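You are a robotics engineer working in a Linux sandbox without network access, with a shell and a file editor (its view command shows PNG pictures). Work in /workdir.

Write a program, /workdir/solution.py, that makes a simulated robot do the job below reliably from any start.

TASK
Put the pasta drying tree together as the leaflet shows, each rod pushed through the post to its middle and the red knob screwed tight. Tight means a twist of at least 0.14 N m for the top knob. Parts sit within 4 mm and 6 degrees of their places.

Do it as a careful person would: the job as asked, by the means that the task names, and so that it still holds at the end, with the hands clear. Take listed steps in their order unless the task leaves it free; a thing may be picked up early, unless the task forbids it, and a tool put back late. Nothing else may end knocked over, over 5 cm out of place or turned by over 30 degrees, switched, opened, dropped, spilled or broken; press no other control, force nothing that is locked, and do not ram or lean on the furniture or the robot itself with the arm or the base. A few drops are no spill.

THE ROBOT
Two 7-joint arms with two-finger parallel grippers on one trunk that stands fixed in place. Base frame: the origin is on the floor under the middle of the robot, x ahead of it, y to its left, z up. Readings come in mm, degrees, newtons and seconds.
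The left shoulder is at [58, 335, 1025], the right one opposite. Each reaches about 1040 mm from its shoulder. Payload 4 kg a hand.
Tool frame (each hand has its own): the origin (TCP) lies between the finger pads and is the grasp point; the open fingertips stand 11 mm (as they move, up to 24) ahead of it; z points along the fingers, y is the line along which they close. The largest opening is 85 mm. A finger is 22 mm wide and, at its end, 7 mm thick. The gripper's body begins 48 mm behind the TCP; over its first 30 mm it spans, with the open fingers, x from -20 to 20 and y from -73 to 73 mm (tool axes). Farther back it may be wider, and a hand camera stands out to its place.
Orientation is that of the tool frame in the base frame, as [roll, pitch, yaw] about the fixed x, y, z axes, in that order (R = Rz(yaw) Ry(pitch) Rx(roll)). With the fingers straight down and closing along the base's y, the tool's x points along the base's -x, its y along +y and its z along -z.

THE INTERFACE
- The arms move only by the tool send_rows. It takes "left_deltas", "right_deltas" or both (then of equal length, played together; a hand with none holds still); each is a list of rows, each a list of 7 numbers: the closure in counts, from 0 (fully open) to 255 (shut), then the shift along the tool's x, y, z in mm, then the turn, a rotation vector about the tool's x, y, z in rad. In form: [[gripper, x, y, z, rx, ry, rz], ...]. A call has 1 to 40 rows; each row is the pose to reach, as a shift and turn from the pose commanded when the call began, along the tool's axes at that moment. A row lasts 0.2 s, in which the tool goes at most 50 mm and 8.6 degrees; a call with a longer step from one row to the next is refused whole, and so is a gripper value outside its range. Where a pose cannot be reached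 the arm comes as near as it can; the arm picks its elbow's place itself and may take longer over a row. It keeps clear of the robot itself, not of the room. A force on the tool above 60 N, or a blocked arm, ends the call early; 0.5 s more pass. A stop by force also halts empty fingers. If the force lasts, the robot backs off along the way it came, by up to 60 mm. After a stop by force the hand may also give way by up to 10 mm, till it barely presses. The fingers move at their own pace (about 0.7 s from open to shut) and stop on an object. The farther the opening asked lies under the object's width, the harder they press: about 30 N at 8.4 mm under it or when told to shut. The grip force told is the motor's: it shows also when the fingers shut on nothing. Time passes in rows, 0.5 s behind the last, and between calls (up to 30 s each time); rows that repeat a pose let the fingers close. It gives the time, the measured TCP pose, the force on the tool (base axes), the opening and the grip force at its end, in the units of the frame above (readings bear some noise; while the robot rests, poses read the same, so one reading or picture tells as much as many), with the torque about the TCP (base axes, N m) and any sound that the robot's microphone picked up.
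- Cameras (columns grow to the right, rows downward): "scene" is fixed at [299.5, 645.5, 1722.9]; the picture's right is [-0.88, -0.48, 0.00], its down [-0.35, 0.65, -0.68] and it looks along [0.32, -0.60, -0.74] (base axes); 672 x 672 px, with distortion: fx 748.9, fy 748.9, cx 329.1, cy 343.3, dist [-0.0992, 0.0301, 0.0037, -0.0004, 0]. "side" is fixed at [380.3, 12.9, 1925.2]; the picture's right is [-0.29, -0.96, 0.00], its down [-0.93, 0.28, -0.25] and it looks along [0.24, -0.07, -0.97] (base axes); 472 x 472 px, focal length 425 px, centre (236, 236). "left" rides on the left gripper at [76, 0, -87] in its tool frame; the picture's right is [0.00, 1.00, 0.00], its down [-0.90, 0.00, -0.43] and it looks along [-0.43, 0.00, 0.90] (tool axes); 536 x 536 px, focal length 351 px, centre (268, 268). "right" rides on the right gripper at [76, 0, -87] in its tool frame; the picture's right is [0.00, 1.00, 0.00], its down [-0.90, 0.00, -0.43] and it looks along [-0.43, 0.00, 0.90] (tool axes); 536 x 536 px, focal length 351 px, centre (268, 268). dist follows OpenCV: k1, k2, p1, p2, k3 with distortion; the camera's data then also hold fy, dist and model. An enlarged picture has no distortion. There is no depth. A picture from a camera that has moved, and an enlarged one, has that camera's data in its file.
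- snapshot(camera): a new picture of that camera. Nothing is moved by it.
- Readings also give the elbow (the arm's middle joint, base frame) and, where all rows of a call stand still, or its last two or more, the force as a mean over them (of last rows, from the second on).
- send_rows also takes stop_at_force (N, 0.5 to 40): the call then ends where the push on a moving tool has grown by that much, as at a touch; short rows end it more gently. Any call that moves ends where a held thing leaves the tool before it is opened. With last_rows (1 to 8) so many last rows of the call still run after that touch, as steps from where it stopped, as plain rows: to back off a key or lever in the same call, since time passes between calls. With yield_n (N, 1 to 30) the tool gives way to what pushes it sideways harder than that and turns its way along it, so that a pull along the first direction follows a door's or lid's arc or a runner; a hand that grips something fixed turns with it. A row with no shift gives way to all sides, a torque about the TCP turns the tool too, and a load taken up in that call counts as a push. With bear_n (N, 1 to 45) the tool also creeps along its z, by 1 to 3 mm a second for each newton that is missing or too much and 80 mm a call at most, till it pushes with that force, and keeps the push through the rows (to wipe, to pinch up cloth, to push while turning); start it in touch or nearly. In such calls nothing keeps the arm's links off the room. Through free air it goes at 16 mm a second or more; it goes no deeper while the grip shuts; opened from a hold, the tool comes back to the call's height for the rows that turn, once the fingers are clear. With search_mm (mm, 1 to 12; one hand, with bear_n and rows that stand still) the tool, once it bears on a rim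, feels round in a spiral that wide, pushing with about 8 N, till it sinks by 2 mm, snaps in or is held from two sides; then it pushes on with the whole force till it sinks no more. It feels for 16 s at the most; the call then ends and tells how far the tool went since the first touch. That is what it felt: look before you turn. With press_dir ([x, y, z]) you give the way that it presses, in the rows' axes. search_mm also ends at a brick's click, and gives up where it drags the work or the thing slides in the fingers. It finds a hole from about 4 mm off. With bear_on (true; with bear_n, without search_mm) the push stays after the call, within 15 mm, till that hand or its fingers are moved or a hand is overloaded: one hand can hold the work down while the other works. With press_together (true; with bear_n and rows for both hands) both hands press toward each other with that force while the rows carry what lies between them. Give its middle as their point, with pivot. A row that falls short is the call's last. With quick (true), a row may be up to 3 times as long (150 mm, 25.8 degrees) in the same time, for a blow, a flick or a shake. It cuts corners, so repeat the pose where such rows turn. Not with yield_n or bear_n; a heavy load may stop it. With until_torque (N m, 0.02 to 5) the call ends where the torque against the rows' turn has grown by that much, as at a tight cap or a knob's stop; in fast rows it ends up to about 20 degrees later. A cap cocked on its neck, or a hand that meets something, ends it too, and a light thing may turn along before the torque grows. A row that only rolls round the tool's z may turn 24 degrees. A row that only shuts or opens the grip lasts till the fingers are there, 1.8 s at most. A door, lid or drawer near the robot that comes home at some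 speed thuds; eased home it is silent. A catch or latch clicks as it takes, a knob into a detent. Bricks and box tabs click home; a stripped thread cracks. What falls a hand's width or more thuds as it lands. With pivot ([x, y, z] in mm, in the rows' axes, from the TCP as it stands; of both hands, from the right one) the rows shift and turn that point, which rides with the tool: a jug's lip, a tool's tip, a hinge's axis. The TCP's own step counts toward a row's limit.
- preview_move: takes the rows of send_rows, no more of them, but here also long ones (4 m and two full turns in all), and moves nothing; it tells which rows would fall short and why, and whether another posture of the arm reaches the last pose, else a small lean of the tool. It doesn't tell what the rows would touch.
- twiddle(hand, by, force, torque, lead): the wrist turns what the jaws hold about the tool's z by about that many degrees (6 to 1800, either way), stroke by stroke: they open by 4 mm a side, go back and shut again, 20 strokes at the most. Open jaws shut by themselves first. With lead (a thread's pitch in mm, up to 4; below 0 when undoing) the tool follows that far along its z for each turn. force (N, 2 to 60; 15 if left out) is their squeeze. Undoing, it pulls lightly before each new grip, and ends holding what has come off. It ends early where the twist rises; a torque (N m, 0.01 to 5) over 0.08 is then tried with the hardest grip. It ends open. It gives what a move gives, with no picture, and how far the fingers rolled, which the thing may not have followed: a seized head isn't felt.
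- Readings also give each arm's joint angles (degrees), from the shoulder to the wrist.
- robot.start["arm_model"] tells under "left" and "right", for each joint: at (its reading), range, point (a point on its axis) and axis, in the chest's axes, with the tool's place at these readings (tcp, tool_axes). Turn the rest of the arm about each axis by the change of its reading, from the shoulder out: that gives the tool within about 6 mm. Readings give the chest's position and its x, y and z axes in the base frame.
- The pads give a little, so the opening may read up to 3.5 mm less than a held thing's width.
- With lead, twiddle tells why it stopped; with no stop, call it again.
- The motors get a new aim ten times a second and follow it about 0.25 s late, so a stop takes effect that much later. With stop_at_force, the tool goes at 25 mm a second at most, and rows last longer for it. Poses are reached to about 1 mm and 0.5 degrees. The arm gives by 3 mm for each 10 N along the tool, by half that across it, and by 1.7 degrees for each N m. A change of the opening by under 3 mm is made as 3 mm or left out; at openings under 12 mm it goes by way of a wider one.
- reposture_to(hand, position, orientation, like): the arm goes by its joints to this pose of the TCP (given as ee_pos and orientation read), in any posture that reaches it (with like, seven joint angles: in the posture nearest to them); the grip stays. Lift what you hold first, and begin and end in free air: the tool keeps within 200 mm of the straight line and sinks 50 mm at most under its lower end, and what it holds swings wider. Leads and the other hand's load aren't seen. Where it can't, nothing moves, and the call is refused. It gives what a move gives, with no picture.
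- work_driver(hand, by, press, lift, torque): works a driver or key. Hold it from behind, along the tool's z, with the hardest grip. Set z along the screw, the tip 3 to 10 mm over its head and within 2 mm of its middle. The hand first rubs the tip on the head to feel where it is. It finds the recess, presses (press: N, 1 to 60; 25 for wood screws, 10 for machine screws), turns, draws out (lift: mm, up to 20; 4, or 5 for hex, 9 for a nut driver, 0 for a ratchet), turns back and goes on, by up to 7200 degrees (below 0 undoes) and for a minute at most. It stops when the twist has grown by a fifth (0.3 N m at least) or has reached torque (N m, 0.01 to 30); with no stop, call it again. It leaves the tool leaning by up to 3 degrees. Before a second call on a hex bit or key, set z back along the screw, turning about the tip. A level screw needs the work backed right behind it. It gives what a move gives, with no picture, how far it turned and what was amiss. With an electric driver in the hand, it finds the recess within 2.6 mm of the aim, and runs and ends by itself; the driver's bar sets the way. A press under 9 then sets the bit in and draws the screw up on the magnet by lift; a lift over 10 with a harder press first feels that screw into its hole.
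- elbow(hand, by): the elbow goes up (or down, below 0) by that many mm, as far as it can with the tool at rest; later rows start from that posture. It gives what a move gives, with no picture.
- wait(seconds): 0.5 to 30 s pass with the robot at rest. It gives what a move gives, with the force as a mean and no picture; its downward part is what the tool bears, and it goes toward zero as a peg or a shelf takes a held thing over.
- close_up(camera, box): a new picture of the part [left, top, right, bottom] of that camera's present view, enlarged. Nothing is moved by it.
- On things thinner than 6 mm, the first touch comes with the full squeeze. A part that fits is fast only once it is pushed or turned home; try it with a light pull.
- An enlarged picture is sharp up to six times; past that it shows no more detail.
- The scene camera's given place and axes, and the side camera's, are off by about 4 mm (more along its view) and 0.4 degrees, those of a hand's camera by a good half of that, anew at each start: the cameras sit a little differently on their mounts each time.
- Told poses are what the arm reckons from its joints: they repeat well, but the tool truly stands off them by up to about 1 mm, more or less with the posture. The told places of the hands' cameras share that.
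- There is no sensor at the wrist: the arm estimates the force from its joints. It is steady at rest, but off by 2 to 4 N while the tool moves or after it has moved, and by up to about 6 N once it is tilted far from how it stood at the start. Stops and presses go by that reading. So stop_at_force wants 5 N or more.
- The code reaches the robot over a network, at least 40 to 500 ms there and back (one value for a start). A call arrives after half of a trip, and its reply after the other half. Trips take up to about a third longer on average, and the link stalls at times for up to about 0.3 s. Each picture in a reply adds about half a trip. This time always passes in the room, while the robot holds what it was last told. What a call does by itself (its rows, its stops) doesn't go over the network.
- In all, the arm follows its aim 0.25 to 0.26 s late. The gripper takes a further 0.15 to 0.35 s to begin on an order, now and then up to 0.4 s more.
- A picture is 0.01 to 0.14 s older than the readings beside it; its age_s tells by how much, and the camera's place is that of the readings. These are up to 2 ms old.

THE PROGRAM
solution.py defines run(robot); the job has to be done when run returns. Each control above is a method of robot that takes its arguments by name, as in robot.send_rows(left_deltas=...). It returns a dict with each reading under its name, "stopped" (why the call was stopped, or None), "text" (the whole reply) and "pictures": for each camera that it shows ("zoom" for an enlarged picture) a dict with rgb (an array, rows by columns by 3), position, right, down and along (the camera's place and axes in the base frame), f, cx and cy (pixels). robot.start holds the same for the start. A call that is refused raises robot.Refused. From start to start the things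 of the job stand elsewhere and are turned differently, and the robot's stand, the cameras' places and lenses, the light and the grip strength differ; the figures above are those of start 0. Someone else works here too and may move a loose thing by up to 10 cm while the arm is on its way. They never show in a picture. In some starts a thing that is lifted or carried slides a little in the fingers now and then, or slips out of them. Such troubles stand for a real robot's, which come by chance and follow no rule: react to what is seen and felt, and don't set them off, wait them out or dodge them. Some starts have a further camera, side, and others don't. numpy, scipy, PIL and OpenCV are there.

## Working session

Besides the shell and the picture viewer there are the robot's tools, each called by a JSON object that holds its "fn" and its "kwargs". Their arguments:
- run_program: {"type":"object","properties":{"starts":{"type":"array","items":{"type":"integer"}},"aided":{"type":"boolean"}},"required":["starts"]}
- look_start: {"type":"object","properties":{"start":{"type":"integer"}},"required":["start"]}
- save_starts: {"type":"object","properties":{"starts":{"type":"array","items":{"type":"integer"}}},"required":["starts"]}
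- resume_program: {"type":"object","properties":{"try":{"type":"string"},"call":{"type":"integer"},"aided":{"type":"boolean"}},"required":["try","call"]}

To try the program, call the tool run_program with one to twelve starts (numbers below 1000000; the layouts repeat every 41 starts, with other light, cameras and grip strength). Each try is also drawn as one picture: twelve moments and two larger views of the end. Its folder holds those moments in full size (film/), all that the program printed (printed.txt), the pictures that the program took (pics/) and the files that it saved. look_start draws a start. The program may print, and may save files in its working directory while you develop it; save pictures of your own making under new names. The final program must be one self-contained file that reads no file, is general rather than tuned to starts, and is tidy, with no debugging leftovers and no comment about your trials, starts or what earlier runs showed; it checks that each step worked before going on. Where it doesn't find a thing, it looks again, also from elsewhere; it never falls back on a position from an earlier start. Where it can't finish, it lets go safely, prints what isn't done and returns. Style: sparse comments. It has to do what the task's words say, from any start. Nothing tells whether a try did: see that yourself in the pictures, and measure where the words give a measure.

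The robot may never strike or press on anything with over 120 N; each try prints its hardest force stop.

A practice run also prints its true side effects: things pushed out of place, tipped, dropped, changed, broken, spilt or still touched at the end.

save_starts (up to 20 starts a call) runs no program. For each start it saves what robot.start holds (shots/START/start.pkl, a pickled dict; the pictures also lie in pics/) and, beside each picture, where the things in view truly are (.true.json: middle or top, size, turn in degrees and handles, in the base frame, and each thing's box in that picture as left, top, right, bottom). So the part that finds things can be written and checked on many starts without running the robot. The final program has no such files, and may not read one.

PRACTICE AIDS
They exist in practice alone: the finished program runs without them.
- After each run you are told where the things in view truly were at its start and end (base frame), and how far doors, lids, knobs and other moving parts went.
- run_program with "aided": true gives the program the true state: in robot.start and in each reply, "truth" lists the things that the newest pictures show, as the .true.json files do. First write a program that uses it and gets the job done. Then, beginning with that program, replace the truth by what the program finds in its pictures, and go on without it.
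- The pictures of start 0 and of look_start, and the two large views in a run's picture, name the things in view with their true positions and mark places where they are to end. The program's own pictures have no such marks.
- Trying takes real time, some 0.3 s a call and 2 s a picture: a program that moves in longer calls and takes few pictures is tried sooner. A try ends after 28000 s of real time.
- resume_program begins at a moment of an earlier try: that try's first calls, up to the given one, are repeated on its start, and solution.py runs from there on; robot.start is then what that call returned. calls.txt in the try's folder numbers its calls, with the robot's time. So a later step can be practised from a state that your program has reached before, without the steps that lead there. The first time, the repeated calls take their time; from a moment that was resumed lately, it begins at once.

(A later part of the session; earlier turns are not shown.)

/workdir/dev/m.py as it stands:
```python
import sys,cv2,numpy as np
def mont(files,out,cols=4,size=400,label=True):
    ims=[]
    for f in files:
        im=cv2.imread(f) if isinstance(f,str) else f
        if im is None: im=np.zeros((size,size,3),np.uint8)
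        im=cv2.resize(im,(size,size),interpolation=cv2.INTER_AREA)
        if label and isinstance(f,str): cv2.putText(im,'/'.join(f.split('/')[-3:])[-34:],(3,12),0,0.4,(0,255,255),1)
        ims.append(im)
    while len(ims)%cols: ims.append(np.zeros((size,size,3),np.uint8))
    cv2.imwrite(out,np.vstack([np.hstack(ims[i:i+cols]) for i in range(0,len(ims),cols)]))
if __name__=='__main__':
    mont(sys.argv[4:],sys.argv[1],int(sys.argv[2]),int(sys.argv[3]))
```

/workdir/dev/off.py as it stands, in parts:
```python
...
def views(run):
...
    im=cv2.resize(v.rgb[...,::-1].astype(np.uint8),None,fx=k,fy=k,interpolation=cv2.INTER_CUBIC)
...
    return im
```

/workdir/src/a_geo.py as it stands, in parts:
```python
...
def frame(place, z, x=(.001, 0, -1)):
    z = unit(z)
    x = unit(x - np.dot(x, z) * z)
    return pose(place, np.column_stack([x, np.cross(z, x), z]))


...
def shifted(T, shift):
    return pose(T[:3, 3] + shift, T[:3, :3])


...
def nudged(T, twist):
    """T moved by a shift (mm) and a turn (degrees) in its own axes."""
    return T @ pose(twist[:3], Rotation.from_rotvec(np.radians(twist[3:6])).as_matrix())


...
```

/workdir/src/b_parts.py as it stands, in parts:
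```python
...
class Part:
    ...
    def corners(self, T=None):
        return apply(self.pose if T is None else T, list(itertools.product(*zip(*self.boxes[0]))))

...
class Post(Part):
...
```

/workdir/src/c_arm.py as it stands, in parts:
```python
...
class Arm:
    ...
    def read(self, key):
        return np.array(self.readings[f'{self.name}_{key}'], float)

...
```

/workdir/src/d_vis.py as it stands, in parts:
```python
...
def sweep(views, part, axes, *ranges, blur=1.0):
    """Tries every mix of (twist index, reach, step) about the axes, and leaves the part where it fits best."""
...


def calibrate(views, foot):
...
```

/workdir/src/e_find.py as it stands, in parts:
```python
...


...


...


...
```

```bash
            for some in np.array_split(np.arange(len(twists)), len(twists) // 2000 + 1):
                moved = apply(local, points) @ turns[some].transpose(0, 2, 1) + twists[some, None, :3]
                step = view.contrast(view.project(moved, inv(axes) @ view.camera), normals, soft)
                score[some] += (step / (step + 25)).sum(1)
    part.pose = nudged(axes, twists[score.argmax()]) @ local


def match(view, part, T, reach):
    """Pairs outline points with the nearest clear edges. Returns the pairs and how many points were in sight."""
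    points, normals = view.edges(part, T)
    if not len(points):
        return (points, normals, normals, np.zeros(0)), 0
    uv, scale = view.project(apply(T, points)), view.scale(apply(T, points))
    ticks = np.linspace(-1, 1, 41)
    span = (reach * scale + 1.5)[:, None]
    step = view.contrast(uv[:, None] + (span * ticks)[..., None] * normals[:, None], normals[:, None],
                         .3 * np.median(scale))
    step = cv2.GaussianBlur(step, (5, 1), 1)
    peaks = (step[:, 1:-1] >= step[:, :-2]) & (step[:, 1:-1] > step[:, 2:]) & (step[:, 1:-1] > 5)
    k = (peaks * step[:, 1:-1] * (1 - .7 * ticks[1:-1] ** 2)).argmax(1) + 1
    a, b, c = (step[np.arange(len(k)), k + d] for d in (-1, 0, 1))
    offset = ticks[k] + .025 * (c - a) / np.maximum(2 * b - a - c, 1e-6)
    ok = peaks.any(1)
    found = uv + span * offset[:, None] * normals
    return (points[ok], normals[ok], found[ok], scale[ok]), len(points)


def misses(view, pairs, T, camera=None):
    points, normals, found, scale = pairs
    return ((view.project(apply(T, points), camera) - found) * normals).sum(1) / scale


def share(view, part, T):
    """How much of a part's outline lies on edges in a picture."""
    pairs, total = match(view, part, T, 1.2)
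    return (np.abs(misses(view, pairs, T)) < .5 + .4 / pairs[3]).sum() / max(total, 30)


def solve(residuals, x, noise):
    """Robust least squares; each unknown is counted in units of how far it may be off."""
    r = residuals(x)
    J = np.column_stack([(residuals(x + .01 * e) - r) / .01 for e in np.eye(len(x))])
    step = np.zeros(len(x))
    for _ in range(12):
        weight = .25 / (noise ** 2 + (r + J @ step) ** 2)
        step = -np.linalg.solve(J.T * weight @ J + np.eye(len(x)), J.T * weight @ r + x)
    return x + step


def polish(views, *fits, slack=0.0, reaches=(2.5, 1.5, 1.0)):
    """Fits each (part, axes, spread in mm and degrees) to the edges; a camera may stand off its told place by
    the slack. Returns the shares that fit, by part and view."""
    spread = np.concatenate([fit[2] for fit in fits] + [[slack] * 3] * len(views))
    basis = np.diag(spread)[np.flatnonzero(spread)]
    starts = [inv(axes) @ part.pose for part, axes, _ in fits]

    def poses(x):
        return [nudged(fit[1], twist) @ start
                for fit, start, twist in zip(fits, starts, (x @ basis)[:6 * len(fits)].reshape(-1, 6))]

    def sights(x):
        return [(view, fit[0], shifted(T, shift)) for fit, T in zip(fits, poses(x))
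                for view, shift in zip(views, (x @ basis)[6 * len(fits):].reshape(-1, 3))]

    def residuals(x):
        return np.concatenate([misses(view, pairs, T) for (view, _, T), pairs in zip(sights(x), found)])
    x = np.zeros(len(basis))
    for reach in reaches:
        found = [match(*sight, reach)[0] for sight in sights(x)]
        x = solve(residuals, x, reach / 3)
    for fit, T in zip(fits, poses(x)):
        fit[0].pose = T
    return np.reshape([share(*sight) for sight in sights(x)], (len(fits), -1))


def refit(views, part, reach, swing):
    """Follows a resting part that may have shifted or turned a little. Returns the share that fits in each view."""
    sweep(views, part, pose(part.middle), (0, reach, 1.5), (1, reach, 1.5), (5, swing, .75), blur=1.5)
    return polish(views, (part, pose(part.middle), (3, 3, 0, 0, 0, min(swing, 2))), slack=1)[0]


def calibrate(views, foot):
    """Finds how a hand's camera truly sits, and where the foot is, from that camera's views of it."""
    arm = views[0].arm
    spread = np.r_[2.5, 2.5, 2.5, .3, .3, .3, 5, 5, .7, 2, [.35] * 3 * len(views)]

    def unpack(x):
        x = x * spread
        T = nudged(foot.pose, np.r_[x[6:9], 0, 0, x[9]])
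        return nudged(CAMERA, x[:6]) @ inv(CAMERA), T, [shifted(T, slack) for slack in x[10:].reshape(-1, 3)]

    def residuals(x):
        mount, _, places = unpack(x)
        return np.concatenate([misses(view, pairs, T, view.tool @ mount @ view.seat)
                               for view, pairs, T in zip(views, found, places)])
    x, seen = np.zeros(len(spread)), []
    for view in views:
        guess = Foot(foot.pose)
        sweep([view], guess, guess.pose, (0, 14, 1), (1, 14, 1), (2, 6, 2))
        polish([view], (guess, guess.pose, (5, 5, 3, .5, .5, 2)))
        seen.append(guess.pose)
    for noise in (1.0, .4, .3):
        found = [match(view, foot, T, 1.2)[0] for view, T in zip(views, seen)]
        x = solve(residuals, x, noise)
        arm.mount, place, seen = unpack(x)
    if min(share(view, foot, T) for view, T in zip(views, seen)) < .55:
        arm.mount = np.eye(4)
        raise Trouble(f"the {arm.name} camera's views of the foot don't agree")
    foot.pose = pose(np.r_[place[:2, 3], foot.pose[2, 3]], place[:3, :3])
E
cat > src/e_find.py <<'E'
# ---------------------------------------------------------------- finding the parts

def mean_over(image, length, width):
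    return cv2.blur(image, (2 * int(length / 4) + 1, 2 * int(width / 4) + 1))


def slid(image, dx, dy):
    return np.roll(image, (-int(round(dy / 2)), -int(round(dx / 2))), (0, 1))


def scan(view, height, angles, respond, count, gap, fan=25):
    """The best places and courses for a pattern in a level plane, at 2 mm a pixel."""
    sight = view.ray(np.array([.5, .3]) * view.size)
    centre = view.eye + sight * (height - view.eye[2]) / sight[2]
    hits = []
    for angle in angles:
        T = pose(centre, turn(UP, angle))
        score = respond(view.flat(T, 490, 2.0))[85:-85, 85:-85].copy()
        for _ in range(count):
            v, u = np.unravel_index(score.argmax(), score.shape)
            hits.append((score[v, u], T @ pose(np.r_[2.0 * (np.array([u, v]) - len(score) // 2), 0])))
            score[max(v - gap[1] // 2, 0):v + gap[1] // 2 + 1, max(u - gap[0] // 2, 0):u + gap[0] // 2 + 1] = -9
    best = []
    for score, T in sorted(hits, key=lambda hit: -hit[0]):
        if score > 0 and len(best) < count and not any(
                (np.abs(t[:2]) < gap).all() and abs(wrap(t[5], 180)) <= fan
                for t in (twist_between(B, T) for _, B in best)):
            best.append((score, T))
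    return best


def foot_response(image):
    white = np.log(image.min(2) + 20)
    inside, outside = mean_over(white, 130, 18), mean_over(white, 110, 8)
    inner, outer = mean_over(white, 18, 130), mean_over(white, 8, 110)
    rims = [slid(inside, 0, s * 66) for s in (-1, 1)] + [slid(inner, s * 66, 0) for s in (-1, 1)]
    beyond = [slid(outside, 0, s * 90) for s in (-1, 1)] + [slid(outer, s * 90, 0) for s in (-1, 1)]
    darkest = np.min(rims, 0)
    return np.tanh(darkest - np.array(beyond)).mean(0) + .5 * np.tanh(darkest - mean_over(white, 24, 24))


def hole_response(image):
    core = mean_over(np.log(image[..., 0] + 20), 5, 5)
    around = np.min([slid(core, 10 * x, 10 * y) for x, y in ((1, 0), (-1, 0), (0, 1), (0, -1))], 0)
    wood = mean_over((image[..., 0] - image[..., 2]) / (image[..., 0] + 20), 200, 20)
    dark = cv2.dilate(np.minimum(around - core, .5), np.ones((3, 3)))
    row = [slid(dark, x, 0) for x in (-60, -20, 20, 60)]
    return (np.sum(row, 0) - np.max(row, 0)) / 3 * (wood > .08)


def rod_response(image):
    ridges = []
    for shade in (np.log(image[..., 0] + image[..., 1] + 40), 2 * (image[..., 0] - image[..., 2]) / (image[..., 0] + 30)):
        core = mean_over(shade, 9, 5)
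        ridges.append(core - np.maximum(slid(core, 0, 9), slid(core, 0, -9)))
    ridge = np.clip(np.maximum(*ridges) / .2, 0, 1) * (image[..., 0] > image[..., 2] + 6)
    beyond = mean_over(ridge, 20, 1)
    return mean_over(ridge, 276, 1) - .1 * (slid(beyond, 156, 0) + slid(beyond, -156, 0))


def board_response(image):
    wood = np.clip((image[..., 0] - image[..., 2]) / (image[..., 0] + 20) / .25, 0, 1)
    a, b = BOARD_HALF
    long, short = mean_over(wood, 1.8 * a, 10), mean_over(wood, 10, 1.8 * b)
    steps = [slid(long, 0, s * (b - 8)) - slid(long, 0, s * (b + 12)) for s in (-1, 1)]
    steps += [slid(short, s * (a - 8), 0) - slid(short, s * (a + 12), 0) for s in (-1, 1)]
    return np.mean(steps, 0) * mean_over(wood, 1.8 * a, 1.8 * b)


def shown_twice(shares, least=.5):
    return np.sort(shares)[-2] > least


def find_foot(views):
    fits = []
    for view in views:
        for _, T in scan(view, TABLE + FOOT_HEIGHT, range(0, 90, 10), foot_response, 2, (60, 60), 90):
            foot = Foot(T)
            sweep([view], foot, T, (0, 12, 2), (1, 12, 2), (5, 24, 1.5), blur=2)
            if share(view, foot, foot.pose) > .25:
                sweep(views, foot, foot.pose, (0, 8, 2), (1, 8, 2), blur=2)
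                shares = polish(views, (foot, foot.pose, (5, 5, 0, 0, 0, 3)), slack=3)[0]
                if shown_twice(shares):
                    fits.append((shares.sum(), foot))
    return max(fits, key=lambda fit: fit[0], default=(0, None))[1]


def find_boards(views, foot):
    hits = [hit for view in views
            for hit in scan(view, TABLE + BOARD_HEIGHT, range(0, 180, 4), board_response, 2, (150, 150), 90)]
    boards = []
    for score, T in sorted(hits, key=lambda hit: -hit[0]):
        if score > .4 and len(boards) < 2 and all(apart(T, board.pose)[0] > 220 for board in boards):
            cradle_side = np.sign(T[:3, 1] @ (T[:3, 3] - foot.middle))
            boards.append(Board(frame(T[:3, 3], UP, cradle_side * T[:3, 0])))
            refit(views, boards[-1], 15, 3)
    return boards


def settle_bar(views, bar):
    """Brings a rod or the post that was guessed from the first view onto its edges in all of them."""
    def axes():
        return frame(bar.middle, bar.axis, views[0].eye - bar.middle)
    sweep(views[:1], bar, axes(), (1, 6, 1), (3, 3, .3))
    sweep(views, bar, axes(), (0, 42, 2), (4, 16, .8), blur=1.5)
    sweep(views, bar, axes(), (2, 30, .7))
    return polish(views, (bar, axes(), (3, 3, 3, 1.5, 1.5, 4 * isinstance(bar, Post))), slack=.5)[0]


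def ridge(view, rod):
    """How much a rod's place in a picture looks like a rod."""
    across = np.cross(view.eye - rod.middle, rod.axis)
    return rod_response(view.flat(frame(rod.middle, np.cross(rod.axis, across), rod.axis), 170, 2.0))[85, 85]


def same_line(view, rod, other):
    normal = unit(np.cross(other.axis, other.middle - view.eye))
    ends = apply(rod.pose, [-100 * UP, 100 * UP])
    return np.abs((ends - view.eye) @ normal).max() < 9 and np.linalg.norm(rod.middle - other.middle) < 150


def find_rods(views, fitted, heights):
    """Rods other than the fitted ones, the clearest first."""
    fits = []
    for height, (k, view) in itertools.product(heights, enumerate(views)):
        for score, T in scan(view, height, range(0, 180, 2), rod_response, 12, (140, 8)):
            rod = Rod(frame(T[:3, 3], T[:3, 0]))
            if score > .45 and not any(same_line(view, rod, known) for known in fitted + [
                    known for clear, known, _ in fits if clear > .9]):
                shares = settle_bar(views[k:] + views[:k], rod)
                ridges = np.array([ridge(other, rod) for other in views]) * (np.roll(shares, k) > .4)
                if shown_twice(ridges, .62) and rod.corners()[:, 2].min() > TABLE - 8:
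                    fits.append((np.sort(ridges)[-2:].mean(), rod, [views[i] for i in np.argsort(ridges)[-2:]]))
    rods = []
    for clear, rod, best in sorted(fits, key=lambda fit: -fit[0]):
        if clear > .72 and not any(same_line(view, rod, known) for known in fitted + rods for view in best):
            rods.append(rod)
    return rods


def find_post(views):
    for k, view in enumerate(views):
        fits = []
        for score, T in scan(view, TABLE + BOARD_HEIGHT + 2 * POST_HALF, range(0, 180, 3), hole_response, 2, (60, 12)):
            for way, odd in itertools.product((1, -1), (0, 1)) if score > .12 else ():
                lying = frame(T[:3, 3] - POST_HALF * UP, way * T[:3, 0])
                post = Post(nudged(lying, (0, 0, -np.mean(HOLES[odd::2]), 0, 0, 90 - 90 * odd)))
                shares = settle_bar(views[k:] + views[:k], post)
                if shown_twice(shares):
                    fits.append((shares.sum(), post))
        if fits:
            return max(fits, key=lambda fit: fit[0])[1]
    return None


def red_mask(view):
    red, rest = view.rgb[..., 0], view.rgb[..., 1:]
    mask = (red > 1.55 * rest.max(2) + 8) & (rest[..., 0] < 1.25 * rest[..., 1] + 12)
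    return cv2.morphologyEx(mask.astype(np.uint8), cv2.MORPH_CLOSE, np.ones((3, 3)))


def red_spots(views):
    """Places where two or more views show a red patch of the knob's size, the surest first."""
    blobs = []
    for view in views:
        _, _, stats, middles = cv2.connectedComponentsWithStats(red_mask(view))
        blobs.append([(middle, area) for middle, area in zip(middles[1:], stats[1:, cv2.CC_STAT_AREA]) if area > 40])

    def likeness(view, found, place):
        uv, radius = view.project(place), KNOB_RADIUS * view.scale(place)
        return max([1 - abs(np.log(area / np.pi / radius ** 2)) for middle, area in found
                    if np.linalg.norm(uv - middle) < .5 * radius] + [0])
    spots = []
    for (a, ours), (b, theirs) in itertools.combinations(zip(views, blobs), 2):
        for (p, _), (q, _) in itertools.product(ours, theirs):
            u, v = a.ray(p), b.ray(q)
            s, t = np.linalg.lstsq(np.column_stack([u, -v]), b.eye - a.eye, rcond=None)[0]
            place = (a.eye + s * u + b.eye + t * v) / 2
            if TABLE + 5 < place[2] < TABLE + 320:
                likes = [likeness(view, found, place) for view, found in zip(views, blobs)]
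                if shown_twice(likes, .1):
                    spots.append((sum(likes), place))
    return [place for _, place in sorted(spots, key=lambda spot: -spot[0])]


def centred(patch):
    rows, columns = np.nonzero(patch)
    return np.roll(patch, (60 - int(rows.mean() + .5), 60 - int(columns.mean() + .5)), (0, 1)) if len(rows) else patch


def orient_knob(views, place):
    """The knob at about a place, turned as close views show it."""
    axes = np.array([np.sqrt(1 - z * z) * heading(137.5 * i) + z * UP for i, z in enumerate(np.linspace(-1, 1, 300))])
    guesses = [Knob(along(frame(place, axis), -Knob.centre)) for axis in axes]
    overlap = np.zeros(len(guesses))
    for view in views:
        zoom, uv = 1.5 / view.scale(place), view.project(place)
        patch = cv2.warpAffine(red_mask(view), np.column_stack([zoom * np.eye(2), 60 - zoom * uv]), (120, 120))
        patch = centred(cv2.drawContours(patch, cv2.findContours(patch, cv2.RETR_EXTERNAL, cv2.CHAIN_APPROX_NONE)[0],
                                         -1, 1, cv2.FILLED))
        for i, guess in enumerate(guesses):
            drawn = np.zeros_like(patch)
            for rims in Knob.rims:
                points = (view.project(apply(guess.pose, rims[::2])) - uv) * zoom + 60
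                cv2.fillConvexPoly(drawn, cv2.convexHull(np.int32(16 * points)), 1, shift=4)
            drawn = centred(drawn)
            overlap[i] += (drawn & patch).sum() / (drawn | patch).sum()
    tries = [guesses[0], guesses[-1]]
    for _ in range(5):
        tries.append(Knob(guesses[overlap.argmax()].pose))
        overlap[axes @ tries[-1].axis > .85] = 0
    fits = []
    for knob in tries:
        sweep(views, knob, pose(place), (0, 9, 1.5), (1, 9, 1.5), (2, 9, 1.5), blur=1.2)
        shares = polish(views, (knob, along(knob.pose, knob.centre), (4, 4, 4, 12, 12, 0)), slack=1,
                        reaches=(3, 2.5, 1.5, 1))[0]
        if shown_twice(shares, .55):
            fits.append((shares.sum(), knob))
    return max(fits, key=lambda fit: fit[0], default=(0, None))[1]
E
cat > dev/off.py <<'E'
import json,glob,os,sys,time
for f in sorted(glob.glob('/workdir/src/[a-z]_*.py')): exec(compile(open(f).read(),f,'exec'))
from m import mont
np.set_printoptions(precision=2,suppress=True,linewidth=170)
class FA:
    def __init__(s,name): s.name=name; s.mount=np.eye(4); s.pose=np.eye(4)
    def blocks(s): return placed(s.pose,hand_blocks(85))
def pic(path):
    c=json.load(open(path[:-4]+'.json')); c={k:(np.array(v) if isinstance(v,list) else v) for k,v in c.items()}
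    c['rgb']=cv2.imread(path)[...,::-1].copy(); return c
def views(run):
    log=json.load(open(run+'/log.json')); P=[pic(p) for p in sorted(glob.glob(run+'/pics/*.png')) if '/000_' not in p]
    arms={n:FA(n) for n in('left','right')}; out=[]; T=[]
    for e in log:
        p=min(P,key=lambda p:np.abs(p['position']-e['pos']).sum()+abs(p['f']-e['f'])); a=arms[e['arm']]; a.pose=np.array(e['pose'])
        v=View(p,a,[a]); v.tag=e['tag']; out.append(v)
        for t in e['truth']:
            if not any(u['name']==t['name'] and u['centre']==t['centre'] for u in T): T.append(t)
    return out,T
def draw(v,parts,k=1):
    im=cv2.resize(v.rgb[...,::-1].astype(np.uint8),None,fx=k,fy=k,interpolation=cv2.INTER_CUBIC)
    for part in parts:
        if part is None: continue
        p,n=v.edges(part,part.pose)
        for u in v.project(apply(part.pose,p)): cv2.circle(im,tuple((((u+.5)*k-.5)*16).astype(int).tolist()),12,(0,255,0),-1,cv2.LINE_AA,4)
    return im
E
cat > dev/t_all.py <<'E'
from off import *
for run in sorted(glob.glob('/workdir/runs/022_*')):
    V,T=views(run); S=[v for v in V if v.tag.startswith('survey')]
    tr=lambda n:[t for t in T if t['name']==n]
    t0=time.time()
    F=find_foot(S); ft=tr('marble foot')[0]
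    err=lambda F:np.r_[F.pose[:2,3]-ft['centre'][:2],wrap(bearing(F.pose[:3,0])-ft['yaw'],90)].round(1)
    out=f'{run[-7:]} foot {err(F)}'
    for n in('left','right'):
        calibrate([v for v in V if v.arm.name==n and v.tag=='cal'],F); out+=f' {err(F)}'
    B=find_boards(S,F)
    bt=tr('rod board')+tr('post board')
    print(out,'boards',*[min([np.r_[b.pose[:2,3]-t['centre'][:2],wrap(bearing(b.pose[:3,0])-t['yaw']-90,180)].round(1) for t in bt],key=lambda e:abs(e).sum()) for b in B],round(time.time()-t0,1)); t0=time.time()
    R=find_rods(S,[],[769.])
    for r in R: r.settle()
    E=np.array([min([np.r_[r.middle-t['centre'],wrap(bearing(r.axis)-t['yaw']-90,180),np.degrees(r.axis[2])] for t in tr('drying rod')],key=lambda e:abs(e[:3]).sum()) for r in R])
    out=f'  rods {len(R)} {np.abs(E[:8]).max(0)} {time.time()-t0:.1f}'; t0=time.time()
    P=find_post(S); pt=tr('drilled post')[0]; P.settle()
    out+=f" post {apply(P.pose,131*UP)-pt['centre']} {wrap(bearing(P.axis)-pt['yaw']-90):.1f} {time.time()-t0:.1f}"; t0=time.time()
    kt=tr('top knob')[0]; sp=red_spots(S); vs=[v for v in V if v.tag=='knob']
    out+=f" spot {sp[0]-kt['centre']} {sum(np.linalg.norm(s-sp[0])>20 for s in sp)}"
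    K=orient_knob(vs,sp[0]) if len(vs)>1 else None
    print(out,None if K is None else (apply(K.pose,20*UP)-kt['centre'],round(tilt(K.pose)),kt['tilt']),round(time.time()-t0,1))
E
cd dev && python3 t_all.py; python3 - <<'E'
import pickle,glob,numpy as np
for f in sorted(glob.glob('/workdir/shots/*/start.pkl'))[:40:4]:
    s=pickle.load(open(f,'rb')); print(s['chest position'],s['left_ee_pos'],s['right_ee_pos'],s['left_orientation'],s['pictures']['left']['f'],s['pictures']['left']['rgb'].shape)
print([k for k in s])
E
```

```text
_start0 foot [-1.7 -2.1 -0.2] [-0.6 -2.   0.1] [-0.6 -0.1  0.1] boards [-0.3 -0.3 -0.5] [-0.8 -1.4  0.2] 2.8
  rods 8 [1.48 1.79 0.   0.57 0.  ] 3.2 post [-0.54 -1.81  0.  ] -0.4 1.2 spot [-0.95  2.02 -3.87] 7 (array([-0.38, -0.45,  0.35]), 0, 0) 0.6
start15 foot [-1.   2.3 -0.1] [-0.  -0.8  0.1] [-1.   0.2 -0. ] boards [-0.4  0.2 -0.2] [ 0.7 -0.   0.5] 2.3
  rods 8 [17.19  6.98 23.48  0.93  1.97] 3.0 post [0.14 0.18 0.  ] -0.2 1.1 spot [-1.8  -0.48  7.48] 7 (array([-0.36, -1.  ,  0.6 ]), 180, 180) 0.6
start16 foot [ 1.9  1.9 -0.2] [ 0.9  0.1 -0.2] [ 0.6  0.4 -0.4] boards [ 1.  -0.6  0.2] [1.2 1.1 0.1] 2.3
  rods 8 [1.17 1.16 0.   0.32 0.  ] 2.7 post [1.14 0.49 0.  ] 0.1 1.1 spot [ 1.48 -0.31 -0.23] 9 None 0.1
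start19 foot [-2.2 -0.5 -0.4] [ 0.5 -0.5 -0.6] [ 0.1 -0.6 -0.2] boards [-0.4  0.2 -0.3] [ 1.7 -1.8 -0.2] 2.2
  rods 7 [0.73 1.11 0.   0.42 0.  ] 2.8 post [-0.1  -0.91  0.  ] -0.2 1.5 spot [ 0.95 -1.45 -3.5 ] 9 None 0.1
_start3 foot [1.2 0.6 0.1] [1.1 0.4 0. ] [1.1 0.4 0.1] boards [ 2.2  0.4 -0.1] [ 0.6 -0.  -0.2] 2.4
  rods 8 [2.8  0.52 0.   0.19 0.  ] 2.2 post [1.56 0.13 0.  ] -0.1 1.1 spot [2.39 0.71 0.55] 10 (array([1.61, 0.59, 0.24]), 0, 0) 0.6
_start4 foot [0.9 0.  0.6] [-0.9 -1.   0.5] [-0.3  0.2  0.6] boards [ 1.   1.  -0.4] [0.9 2.  0.5] 2.2
  rods 8 [2.2  1.13 0.   0.59 0.  ] 3.0 post [-0.14 -0.43  0.  ] 0.6 1.2 spot [0.91 0.1  4.25] 12 None 0.2
start52 foot [ 0.6 -3.  -0.1] [-0.3 -0.5  0.2] [ 0.7 -0.9 -0.3] boards [ 0.5 -1.1 -0.4] [0.1 0.3 0. ] 2.3
  rods 9 [1.32 2.95 6.38 1.26 0.38] 3.3 post [20.3  -1.81  0.  ] -0.0 1.2 spot [ 0.73 -0.82  2.11] 14 (array([ 0.22, -1.24,  0.54]), 73, 73) 0.6
_start7 foot [ 0.7 -0.5 -0.4] [ 0.6 -1.1 -0.6] [ 1.1 -0.1 -0.1] boards [ 1.2 -0.5 -0.3] [-0.  -0.6  0.4] 2.3
  rods 8 [2.21 0.87 0.   0.6  0.  ] 2.8 post [ 0.78 -0.87  0.  ] -0.2 1.1 spot [-1.38 -1.19  3.02] 2 (array([ 1.08, -0.64,  0.39]), 87, 87) 0.6
[-0.2, -0.2, 1024.6] [438.1, 615.7, 1043.0] [476.0, -263.2, 1040.2] [-180.0, 0.0, -180.0] 351.3 (536, 536, 3)
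[0.0, 0.3, 1024.7] [445.0, 115.0, 1042.5] [369.6, -687.6, 1001.9] [180.0, 0.0, 180.0] 351.3 (536, 536, 3)
[-0.1, 0.2, 1024.8] [478.0, 258.3, 1052.7] [485.3, -244.3, 1038.4] [-180.0, 0.0, 180.0] 351.3 (536, 536, 3)
[0.1, 0.0, 1024.8] [438.0, 140.8, 1069.4] [499.8, -213.5, 1038.5] [-180.0, 0.1, -180.0] 351.3 (536, 536, 3)
[-0.0, -0.1, 1025.0] [531.1, 114.7, 1012.2] [457.2, -294.8, 1026.0] [-180.0, 0.0, 180.0] 351.3 (536, 536, 3)
[0.1, -0.0, 1024.7] [523.3, 147.5, 996.4] [477.8, -258.0, 1009.4] [-180.0, 0.1, -179.9] 351.3 (536, 536, 3)
[-0.2, 0.2, 1024.7] [335.2, 543.4, 1060.4] [453.1, -300.5, 1052.1] [-180.0, 0.0, 180.0] 351.3 (536, 536, 3)
[-0.0, -0.2, 1024.8] [508.5, 192.1, 1046.0] [503.4, -305.9, 1002.7] [-180.0, 0.0, -179.9] 351.3 (536, 536, 3)
[-0.0, -0.1, 1024.8] [483.6, 247.9, 1055.0] [515.8, -170.9, 1003.8] [-180.0, 0.0, -180.0] 351.3 (536, 536, 3)
[0.0, 0.1, 1024.9] [578.1, 80.2, 988.1] [484.1, -398.5, 1057.6] [-179.8, 0.2, -180.0] 351.3 (536, 536, 3)
['stopped', 'text', 'time', 'left_ee_pos', 'left_orientation', 'left_wrist_force', 'left_ft_torque', 'left_finger_gap', 'left_finger_force', 'left_joint angles', 'left_elbow', 'right_ee_pos', 'right_orientation', 'right_wrist_force', 'right_ft_torque', 'right_finger_gap', 'right_finger_force', 'right_joint angles', 'right_elbow', 'chest position', 'chest axes', 'pictures', 'arm_model']
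```

```bash
cd /workdir/dev && cat > t1.py <<'E'
from off import *
ims=[]
for n in ('52','19','15'):
    V,T=views('/workdir/runs/022_start'+n); S=[v for v in V if v.tag.startswith('survey')]
    F=find_foot(S)
    for a in('left','right'): calibrate([v for v in V if v.arm.name==a and v.tag=='cal'],F)
    R=find_rods(S,[],[769.]); P=find_post(S)
    print([[round(float(ridge(v,r)),2) for v in S] for r in R])
    ims+=[draw(v,R+[P],2)[:700,150:850] for v in S]
    if n=='52':
        view=S[0]
        for score, T in scan(view, TABLE + BOARD_HEIGHT + 2 * POST_HALF, range(0, 180, 3), hole_response, 2, (60, 12)):
            for way, odd in itertools.product((1, -1), (0, 1)) if score > .12 else ():
                lying = frame(T[:3, 3] - POST_HALF * UP, way * T[:3, 0])
                post = Post(nudged(lying, (0, 0, -np.mean(HOLES[odd::2]), 0, 0, 90 - 90 * odd))); m=post.middle
                print(round(score,2),way,odd,m,settle_bar(S,post),post.middle)
mont(ims,'/tmp/a.png',4,450)
E
python3 t1.py
```

```text
[[0.0, 0.0, 1.0, 1.0], [0.0, 0.01, 1.0, 1.0], [0.0, 0.0, 0.99, 1.0], [0.99, 1.0, 0.0, 0.41], [0.99, 0.99, 0.0, 0.67], [0.0, 0.25, 0.99, 0.98], [0.97, 1.0, 0.0, 0.53], [0.97, 0.99, 0.0, 0.49], [0.0, 0.0, 0.71, 0.84]]
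0.5 1 0 [707.76  82.59 766.  ] [0.52 0.6  0.62 0.54] [713.3   84.41 767.38]
0.5 1 1 [687.76  82.59 766.  ] [0.56 0.68 0.35 0.33] [693.9   86.29 768.78]
0.5 -1 0 [747.76  82.59 766.  ] [0.41 0.52 0.59 0.52] [753.31  82.91 767.14]
0.5 -1 1 [767.76  82.59 766.  ] [0.45 0.52 0.58 0.52] [773.4   82.09 767.06]
0.33 1 0 [416.06  -9.42 766.  ] [0.11 0.17 0.33 0.22] [439.65 -25.29 750.  ]
0.33 1 1 [435.62 -13.58 766.  ] [0.19 0.08 0.21 0.14] [458.6  -31.91 728.07]
0.33 -1 0 [376.93  -1.11 766.  ] [0.18 0.08 0.37 0.18] [377.88 -25.78 729.67]
0.33 -1 1 [357.37   3.05 766.  ] [0.13 0.13 0.41 0.2 ] [377.28 -15.33 722.89]
[[1.0, 1.0, 0.0, 0.46], [0.0, 0.0, 1.0, 1.0], [1.0, 1.0, 1.0, 0.94], [1.0, 1.0, 0.0, 0.91], [1.0, 1.0, 1.0, 0.93], [0.0, 0.0, 1.0, 0.95], [0.0, 0.0, 1.0, 0.74]]
[[0.0, 0.0, 1.0, 1.0], [0.0, 0.5, 1.0, 1.0], [1.0, 1.0, 0.0, 0.76], [0.0, 0.0, 1.0, 1.0], [0.0, 0.25, 1.0, 0.99], [0.99, 1.0, 0.0, 0.52], [0.99, 1.0, 0.0, 0.19], [0.85, 0.95, 0.0, 0.0]]
```

View /tmp/a.png

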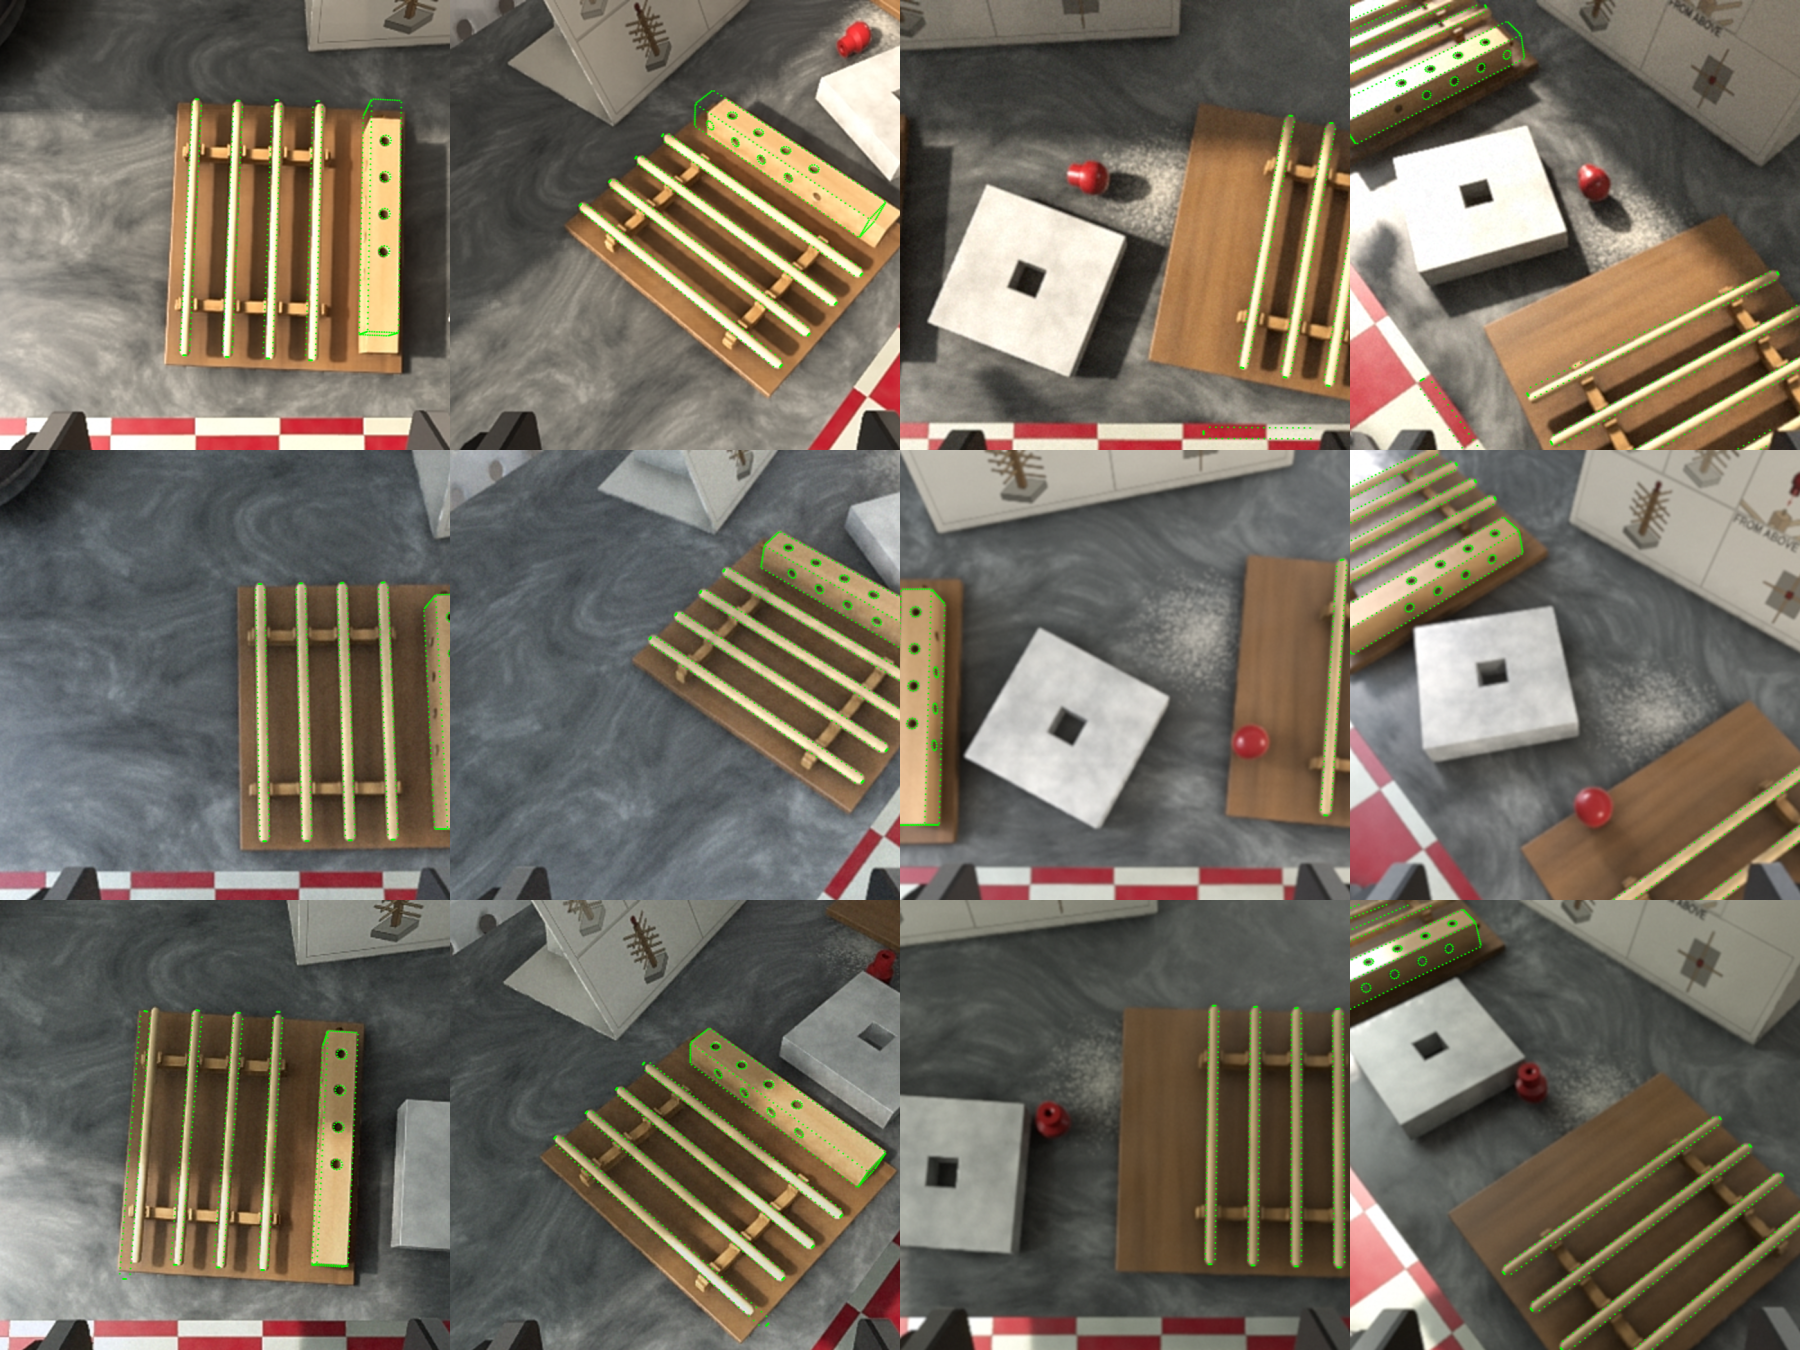

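```bash
cd /workdir && python3 - <<'E'
p='src/e_find.py'; s=open(p).read()
a=s.index('def settle_bar'); b=s.index('def ridge(')
s=s[:a]+'''def lying_fits(views, kind, T):
    """Fits for a rod or the post that was guessed from the first view: level on each surface, then at any slant."""
    eye = views[0].eye
    for level in kind.levels[::-1]:
        bar = kind(T)
        bar.pose = shifted(T, (bar.middle - eye) * (TABLE + level + kind.width / 2 - T[2, 3]) / (T[2, 3] - eye[2]))
        sweep(views[:1], bar, frame(bar.middle, bar.axis), (1, 5, 1), (2, 12, 1), (3, 2, .25))
        yield bar, refit(views, bar, 3, 1)
    bar = kind(T)

    def axes():
        return frame(bar.middle, bar.axis, eye - bar.middle)
    sweep(views[:1], bar, axes(), (1, 6, 1), (3, 3, .3))
    sweep(views, bar, axes(), (0, 42, 2), (4, 20, .8), blur=1.5)
    sweep(views, bar, axes(), (2, 30, .7))
    shares = polish(views, (bar, axes(), (3, 3, 3, 1.5, 1.5, 4 * (kind is Post))), slack=.5)[0]
    if bar.corners()[:, 2].min() > TABLE - 8:
        yield bar, shares


'''+s[b:]
a=s.index('def find_rods'); b=s.index('def red_mask')
s=s[:a]+'''def find_rods(views, fitted, heights):
    """Rods other than the fitted ones, the clearest first."""
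    fits = []
    for height, k in itertools.product(heights, range(len(views))):
        order = views[k:] + views[:k]
        for score, T in scan(order[0], height, range(0, 180, 2), rod_response, 12, (140, 8)):
            guess = Rod(frame(T[:3, 3], T[:3, 0]))
            known = fitted + [rod for clear, rod, _ in fits if clear > .93]
            if score < .45 or any(same_line(order[0], guess, rod) for rod in known):
                continue
            for rank, (rod, shares) in enumerate(lying_fits(order, Rod, guess.pose)):
                ridges = np.array([ridge(view, rod) for view in order]) * (shares > .35)
                best = np.argsort(ridges)[-2:]
                if ridges[best].min() > .62:
                    fits.append((ridges[best].mean() - .015 * rank, rod, [order[i] for i in best]))
                if ridges[best].min() > .95 and shares[best].min() > .5:
                    break
    rods = []
    for clear, rod, best in sorted(fits, key=lambda fit: -fit[0]):
        if clear > .7 and not any(same_line(view, rod, known) for known in fitted + rods for view in best):
            rods.append(rod)
    return rods


def find_post(views):
    fits = []
    for k in range(len(views)):
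        order = views[k:] + views[:k]
        for score, T in scan(order[0], TABLE + BOARD_HEIGHT + Post.width, range(0, 180, 3), hole_response, 2, (60, 12)):
            for way, odd in itertools.product((1, -1), (0, 1)) if score > .12 else ():
                lying = frame(T[:3, 3] - POST_HALF * UP, way * T[:3, 0])
                guess = nudged(lying, (0, 0, -np.mean(HOLES[odd::2]), 0, 0, 90 - 90 * odd))
                fits += [(np.sort(shares)[-3:].sum(), post) for post, shares in lying_fits(order, Post, guess)
                         if shown_twice(shares)]
        if k and fits:
            break
    return max(fits, key=lambda fit: fit[0], default=(0, None))[1]


'''+s[b:]
open(p,'w').write(s)
E
cd dev && python3 t_all.py | grep rods | cut -c1-90
```

```text
  rods 8 [1.33 1.7  0.   0.56 0.  ] 6.6 post [-0.39 -1.6   0.  ] -0.4 5.3 spot [-0.95  2.0
  rods 8 [17.19  6.98 23.48  0.74  1.97] 6.8 post [0.14 0.18 0.  ] -0.2 5.4 spot [-1.8  -0
  rods 8 [1.29 1.3  0.   0.3  0.  ] 5.5 post [1.16 0.73 0.  ] 0.1 5.4 spot [ 1.48 -0.31 -0
  rods 7 [0.81 1.48 0.   0.45 0.  ] 6.5 post [-0.1  -0.92  0.  ] -0.2 8.0 spot [ 0.95 -1.4
  rods 8 [2.48 0.57 0.   0.19 0.  ] 3.9 post [1.56 0.15 0.  ] -0.1 6.4 spot [2.39 0.71 0.5
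  rods 8 [2.12 1.25 0.   0.59 0.  ] 7.0 post [ 0.36 -0.18  0.  ] 0.6 6.1 spot [0.91 0.1  4
  rods 10 [1.24 0.67 0.   0.52 0.  ] 7.8 post [ 0.87 -1.06  0.  ] -0.0 6.7 spot [ 0.73 -0.
  rods 8 [2.24 0.76 0.   0.6  0.  ] 6.0 post [ 0.85 -0.84  0.  ] -0.3 6.3 spot [-1.38 -1.1
```

```bash
cd /workdir/dev && cat > t1.py <<'E'
from off import *
V,T=views('/workdir/runs/022_start15'); S=[v for v in V if v.tag.startswith('survey')]
print([t['centre'] for t in T if t['name']=='drying rod'])
F=find_foot(S)
for a in('left','right'): calibrate([v for v in V if v.arm.name==a and v.tag=='cal'],F)
for k in (0,1):
  order=S[k:]+S[:k]
  for score,T in scan(order[0], 769, range(0, 180, 2), rod_response, 12, (140, 8)):
    if score>.45 and T[1,3]>230:
        print(k,round(score,2),T[:3,3])
        for rod,sh in lying_fits(order,Rod,frame(T[:3,3],T[:3,0])): print('   ',rod.middle,sh,np.array([ridge(v,rod) for v in order]))
E
python3 t1.py
```

```text
[[701.0, 339.0, 769.0], [699.0, 294.0, 769.0], [696.0, 249.0, 769.0], [693.0, 204.0, 769.0], [692.0, -438.0, 769.0], [694.0, -393.0, 769.0], [695.0, -348.0, 769.0], [696.0, -303.0, 769.0], [694.0, -348.0, 769.0]]
0 0.99 [699.01 296.17 769.  ]
    [699.08 294.32 769.  ] [0.64 0.87 0.   0.39] [0.78 1.   0.   0.42]
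    [700.66 298.47 755.  ] [0.5  0.54 0.   0.61] [0.97 0.06 0.   0.26]
    [713.65 300.58 745.  ] [0.38 0.12 0.   0.52] [0.93 0.12 0.   0.22]
    [698.68 295.96 773.99] [0.46 0.79 0.   0.33] [0.99 1.   0.   0.19]
0 0.99 [695.94 252.27 769.  ]
    [696.52 249.43 769.  ] [0.59 0.92 0.   0.52] [0.96 1.   0.   0.67]
    [698.27 252.16 755.  ] [0.5  0.53 0.   0.49] [0.97 0.11 0.   0.11]
    [694.49 250.11 745.  ] [0.45 0.53 0.   0.35] [0.5  0.09 0.   0.65]
    [696.2  251.18 773.77] [0.46 0.89 0.   0.2 ] [0.99 1.   0.   0.52]
0 0.99 [702.22 342.05 769.  ]
    [701.54 340.04 769.  ] [0.7  0.61 0.   0.23] [0.82 0.74 0.   0.16]
    [702.65 344.93 755.  ] [0.54 0.59 0.   0.23] [0.96 0.06 0.   0.1 ]
    [703.02 343.89 745.  ] [0.54 0.55 0.   0.5 ] [0.02 0.05 0.   0.4 ]
    [701.23 340.85 773.24] [0.43 0.55 0.   0.1 ] [0.93 0.8  0.   0.  ]
0 0.86 [698.93 352.31 769.  ]
    [701.11 349.77 769.  ] [0.69 0.6  0.   0.07] [0.84 0.05 0.   0.07]
    [693.61 358.6  755.  ] [0.35 0.33 0.   0.13] [0.49 0.15 0.   0.02]
    [694.02 358.22 745.  ] [0.64 0.52 0.   0.57] [0.81 0.14 0.   0.17]
    [683.81 345.98 792.48] [0.73 0.4  0.   0.  ] [0.85 0.95 0.   0.  ]
0 0.68 [492.46 265.81 769.  ]
    [490.1  266.71 769.  ] [0.54 0.49 0.   0.  ] [ 0.27  0.31 -0.    0.  ]
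    [488.24 264.78 755.  ] [0.53 0.41 0.   0.  ] [ 0.13  0.13 -0.02 -0.  ]
    [486.9 261.3 745. ] [0.53 0.4  0.27 0.27] [ 0.06  0.06 -0.03 -0.01]
0 0.51 [492.46 437.81 769.  ]
    [488.87 443.01 769.  ] [0.48 0.42 0.   0.  ] [0.17 0.09 0.   0.  ]
    [487.08 445.24 755.  ] [0.45 0.42 0.   0.  ] [0.11 0.03 0.   0.  ]
    [485.81 442.98 745.  ] [0.48 0.38 0.   0.  ] [0.07 0.02 0.   0.  ]
    [490.4  435.82 781.23] [0.55 0.51 0.   0.  ] [0.3  0.28 0.   0.  ]
0 0.47 [844.98 286.15 769.  ]
    [827.38 287.87 769.  ] [0.27 0.39 0.   0.03] [ 0.45  0.45  0.   -0.06]
    [840.69 290.5  755.  ] [0.27 0.3  0.   0.17] [ 0.44  0.01  0.   -0.  ]
    [851.57 290.9  745.  ] [0.31 0.11 0.   0.33] [0.42 0.02 0.   0.1 ]
    [817.84 288.54 771.76] [0.39 0.37 0.   0.  ] [ 0.48  0.48  0.   -0.1 ]
1 1.0 [695.25 248.56 769.  ]
    [696.48 249.45 769.  ] [0.92 0.   0.52 0.59] [1.   0.   0.67 0.96]
    [697.98 243.11 755.  ] [0.88 0.   0.48 0.51] [0.96 0.   0.47 0.07]
    [693.49 238.86 745.  ] [0.84 0.   0.51 0.2 ] [0.9  0.   0.85 0.02]
    [696.21 251.19 773.76] [0.89 0.   0.2  0.45] [1.   0.   0.52 0.99]
1 1.0 [700.46 294.31 769.  ]
    [699.03 294.31 769.  ] [0.89 0.   0.39 0.62] [1.   0.   0.42 0.79]
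    [699.85 290.1  755.  ] [0.8  0.   0.59 0.55] [0.96 0.   0.56 0.04]
    [715.08 285.55 745.  ] [0.85 0.   0.42 0.34] [0.95 0.   0.59 0.04]
    [698.7  295.94 773.95] [0.79 0.   0.33 0.46] [1.   0.   0.19 0.99]
1 0.95 [696.9  340.56 769.  ]
    [701.57 340.08 769.  ] [0.61 0.   0.23 0.69] [0.72 0.   0.16 0.84]
    [702.48 336.79 755.  ] [0.71 0.   0.53 0.58] [0.68 0.   0.2  0.04]
    [703.   333.54 745.  ] [0.82 0.   0.59 0.48] [0.61 0.   0.46 0.25]
    [701.17 340.9  773.52] [0.56 0.   0.07 0.42] [0.82 0.   0.   0.93]
1 0.64 [494.04 404.62 769.  ]
    [495.18 417.63 769.  ] [0.46 0.   0.   0.41] [0.54 0.   0.   0.11]
    [491.6  417.09 755.  ] [0.25 0.   0.   0.26] [0.33 0.   0.   0.25]
    [486.11 413.03 745.  ] [0.48 0.   0.   0.38] [0.06 0.   0.   0.06]
1 0.6 [494.04 238.62 769.  ]
    [490.16 236.62 769.  ] [0.41 0.   0.   0.42] [ 0.31 -0.06 -0.01  0.23]
    [488.55 217.26 755.  ] [0.48 0.   0.13 0.43] [ 0.18 -0.01  0.    0.1 ]
    [487.33 214.92 745.  ] [0.48 0.   0.27 0.43] [0.12 0.01 0.01 0.04]
    [491.8  237.91 782.47] [0.56 0.   0.07 0.47] [ 0.42 -0.03 -0.01  0.37]
1 0.53 [551.28 239.58 769.  ]
    [549.44 233.34 769.  ] [0.53 0.4  0.64 0.54] [0.57 0.   0.03 0.54]
    [549.37 232.18 755.  ] [0.52 0.1  0.6  0.64] [0.54 0.01 0.03 0.55]
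    [550.98 230.65 745.  ] [0.57 0.13 0.37 0.6 ] [0.57 0.03 0.06 0.6 ]
    [549.62 240.34 780.88] [0.59 0.37 0.15 0.5 ] [0.62 0.03 0.04 0.54]
1 0.52 [611.04 231.49 769.  ]
    [609.3  231.73 769.  ] [0.44 0.27 0.38 0.49] [0.49 0.   0.32 0.37]
    [609.95 217.47 755.  ] [0.37 0.23 0.47 0.38] [0.46 0.   0.21 0.35]
    [611.17 209.66 745.  ] [0.37 0.03 0.31 0.35] [0.41 0.   0.13 0.33]
    [606.57 231.27 792.22] [0.32 0.   0.54 0.53] [0.46 0.   0.5  0.39]
1 0.46 [838.67 331.61 769.  ]
    [826.92 333.06 769.  ] [0.29 0.   0.   0.38] [0.46 0.   0.   0.44]
    [834.98 329.67 755.  ] [0.39 0.   0.   0.35] [ 0.47  0.   -0.06  0.01]
    [842.01 324.18 745.  ] [0.41 0.   0.   0.15] [ 0.48  0.   -0.07  0.02]
    [807.03 333.26 777.41] [0.42 0.   0.   0.47] [ 0.57  0.   -0.03  0.51]
1 0.45 [545.17 260.36 769.  ]
    [561.18 257.03 769.  ] [0.55 0.   0.52 0.29] [0.44 0.   0.39 0.41]
    [558.82 250.5  755.  ] [0.52 0.   0.47 0.34] [0.43 0.   0.38 0.06]
    [562.08 248.   745.  ] [0.57 0.   0.43 0.25] [0.43 0.   0.4  0.09]
    [571.68 259.45 776.25] [0.57 0.   0.49 0.36] [0.47 0.   0.45 0.46]
```

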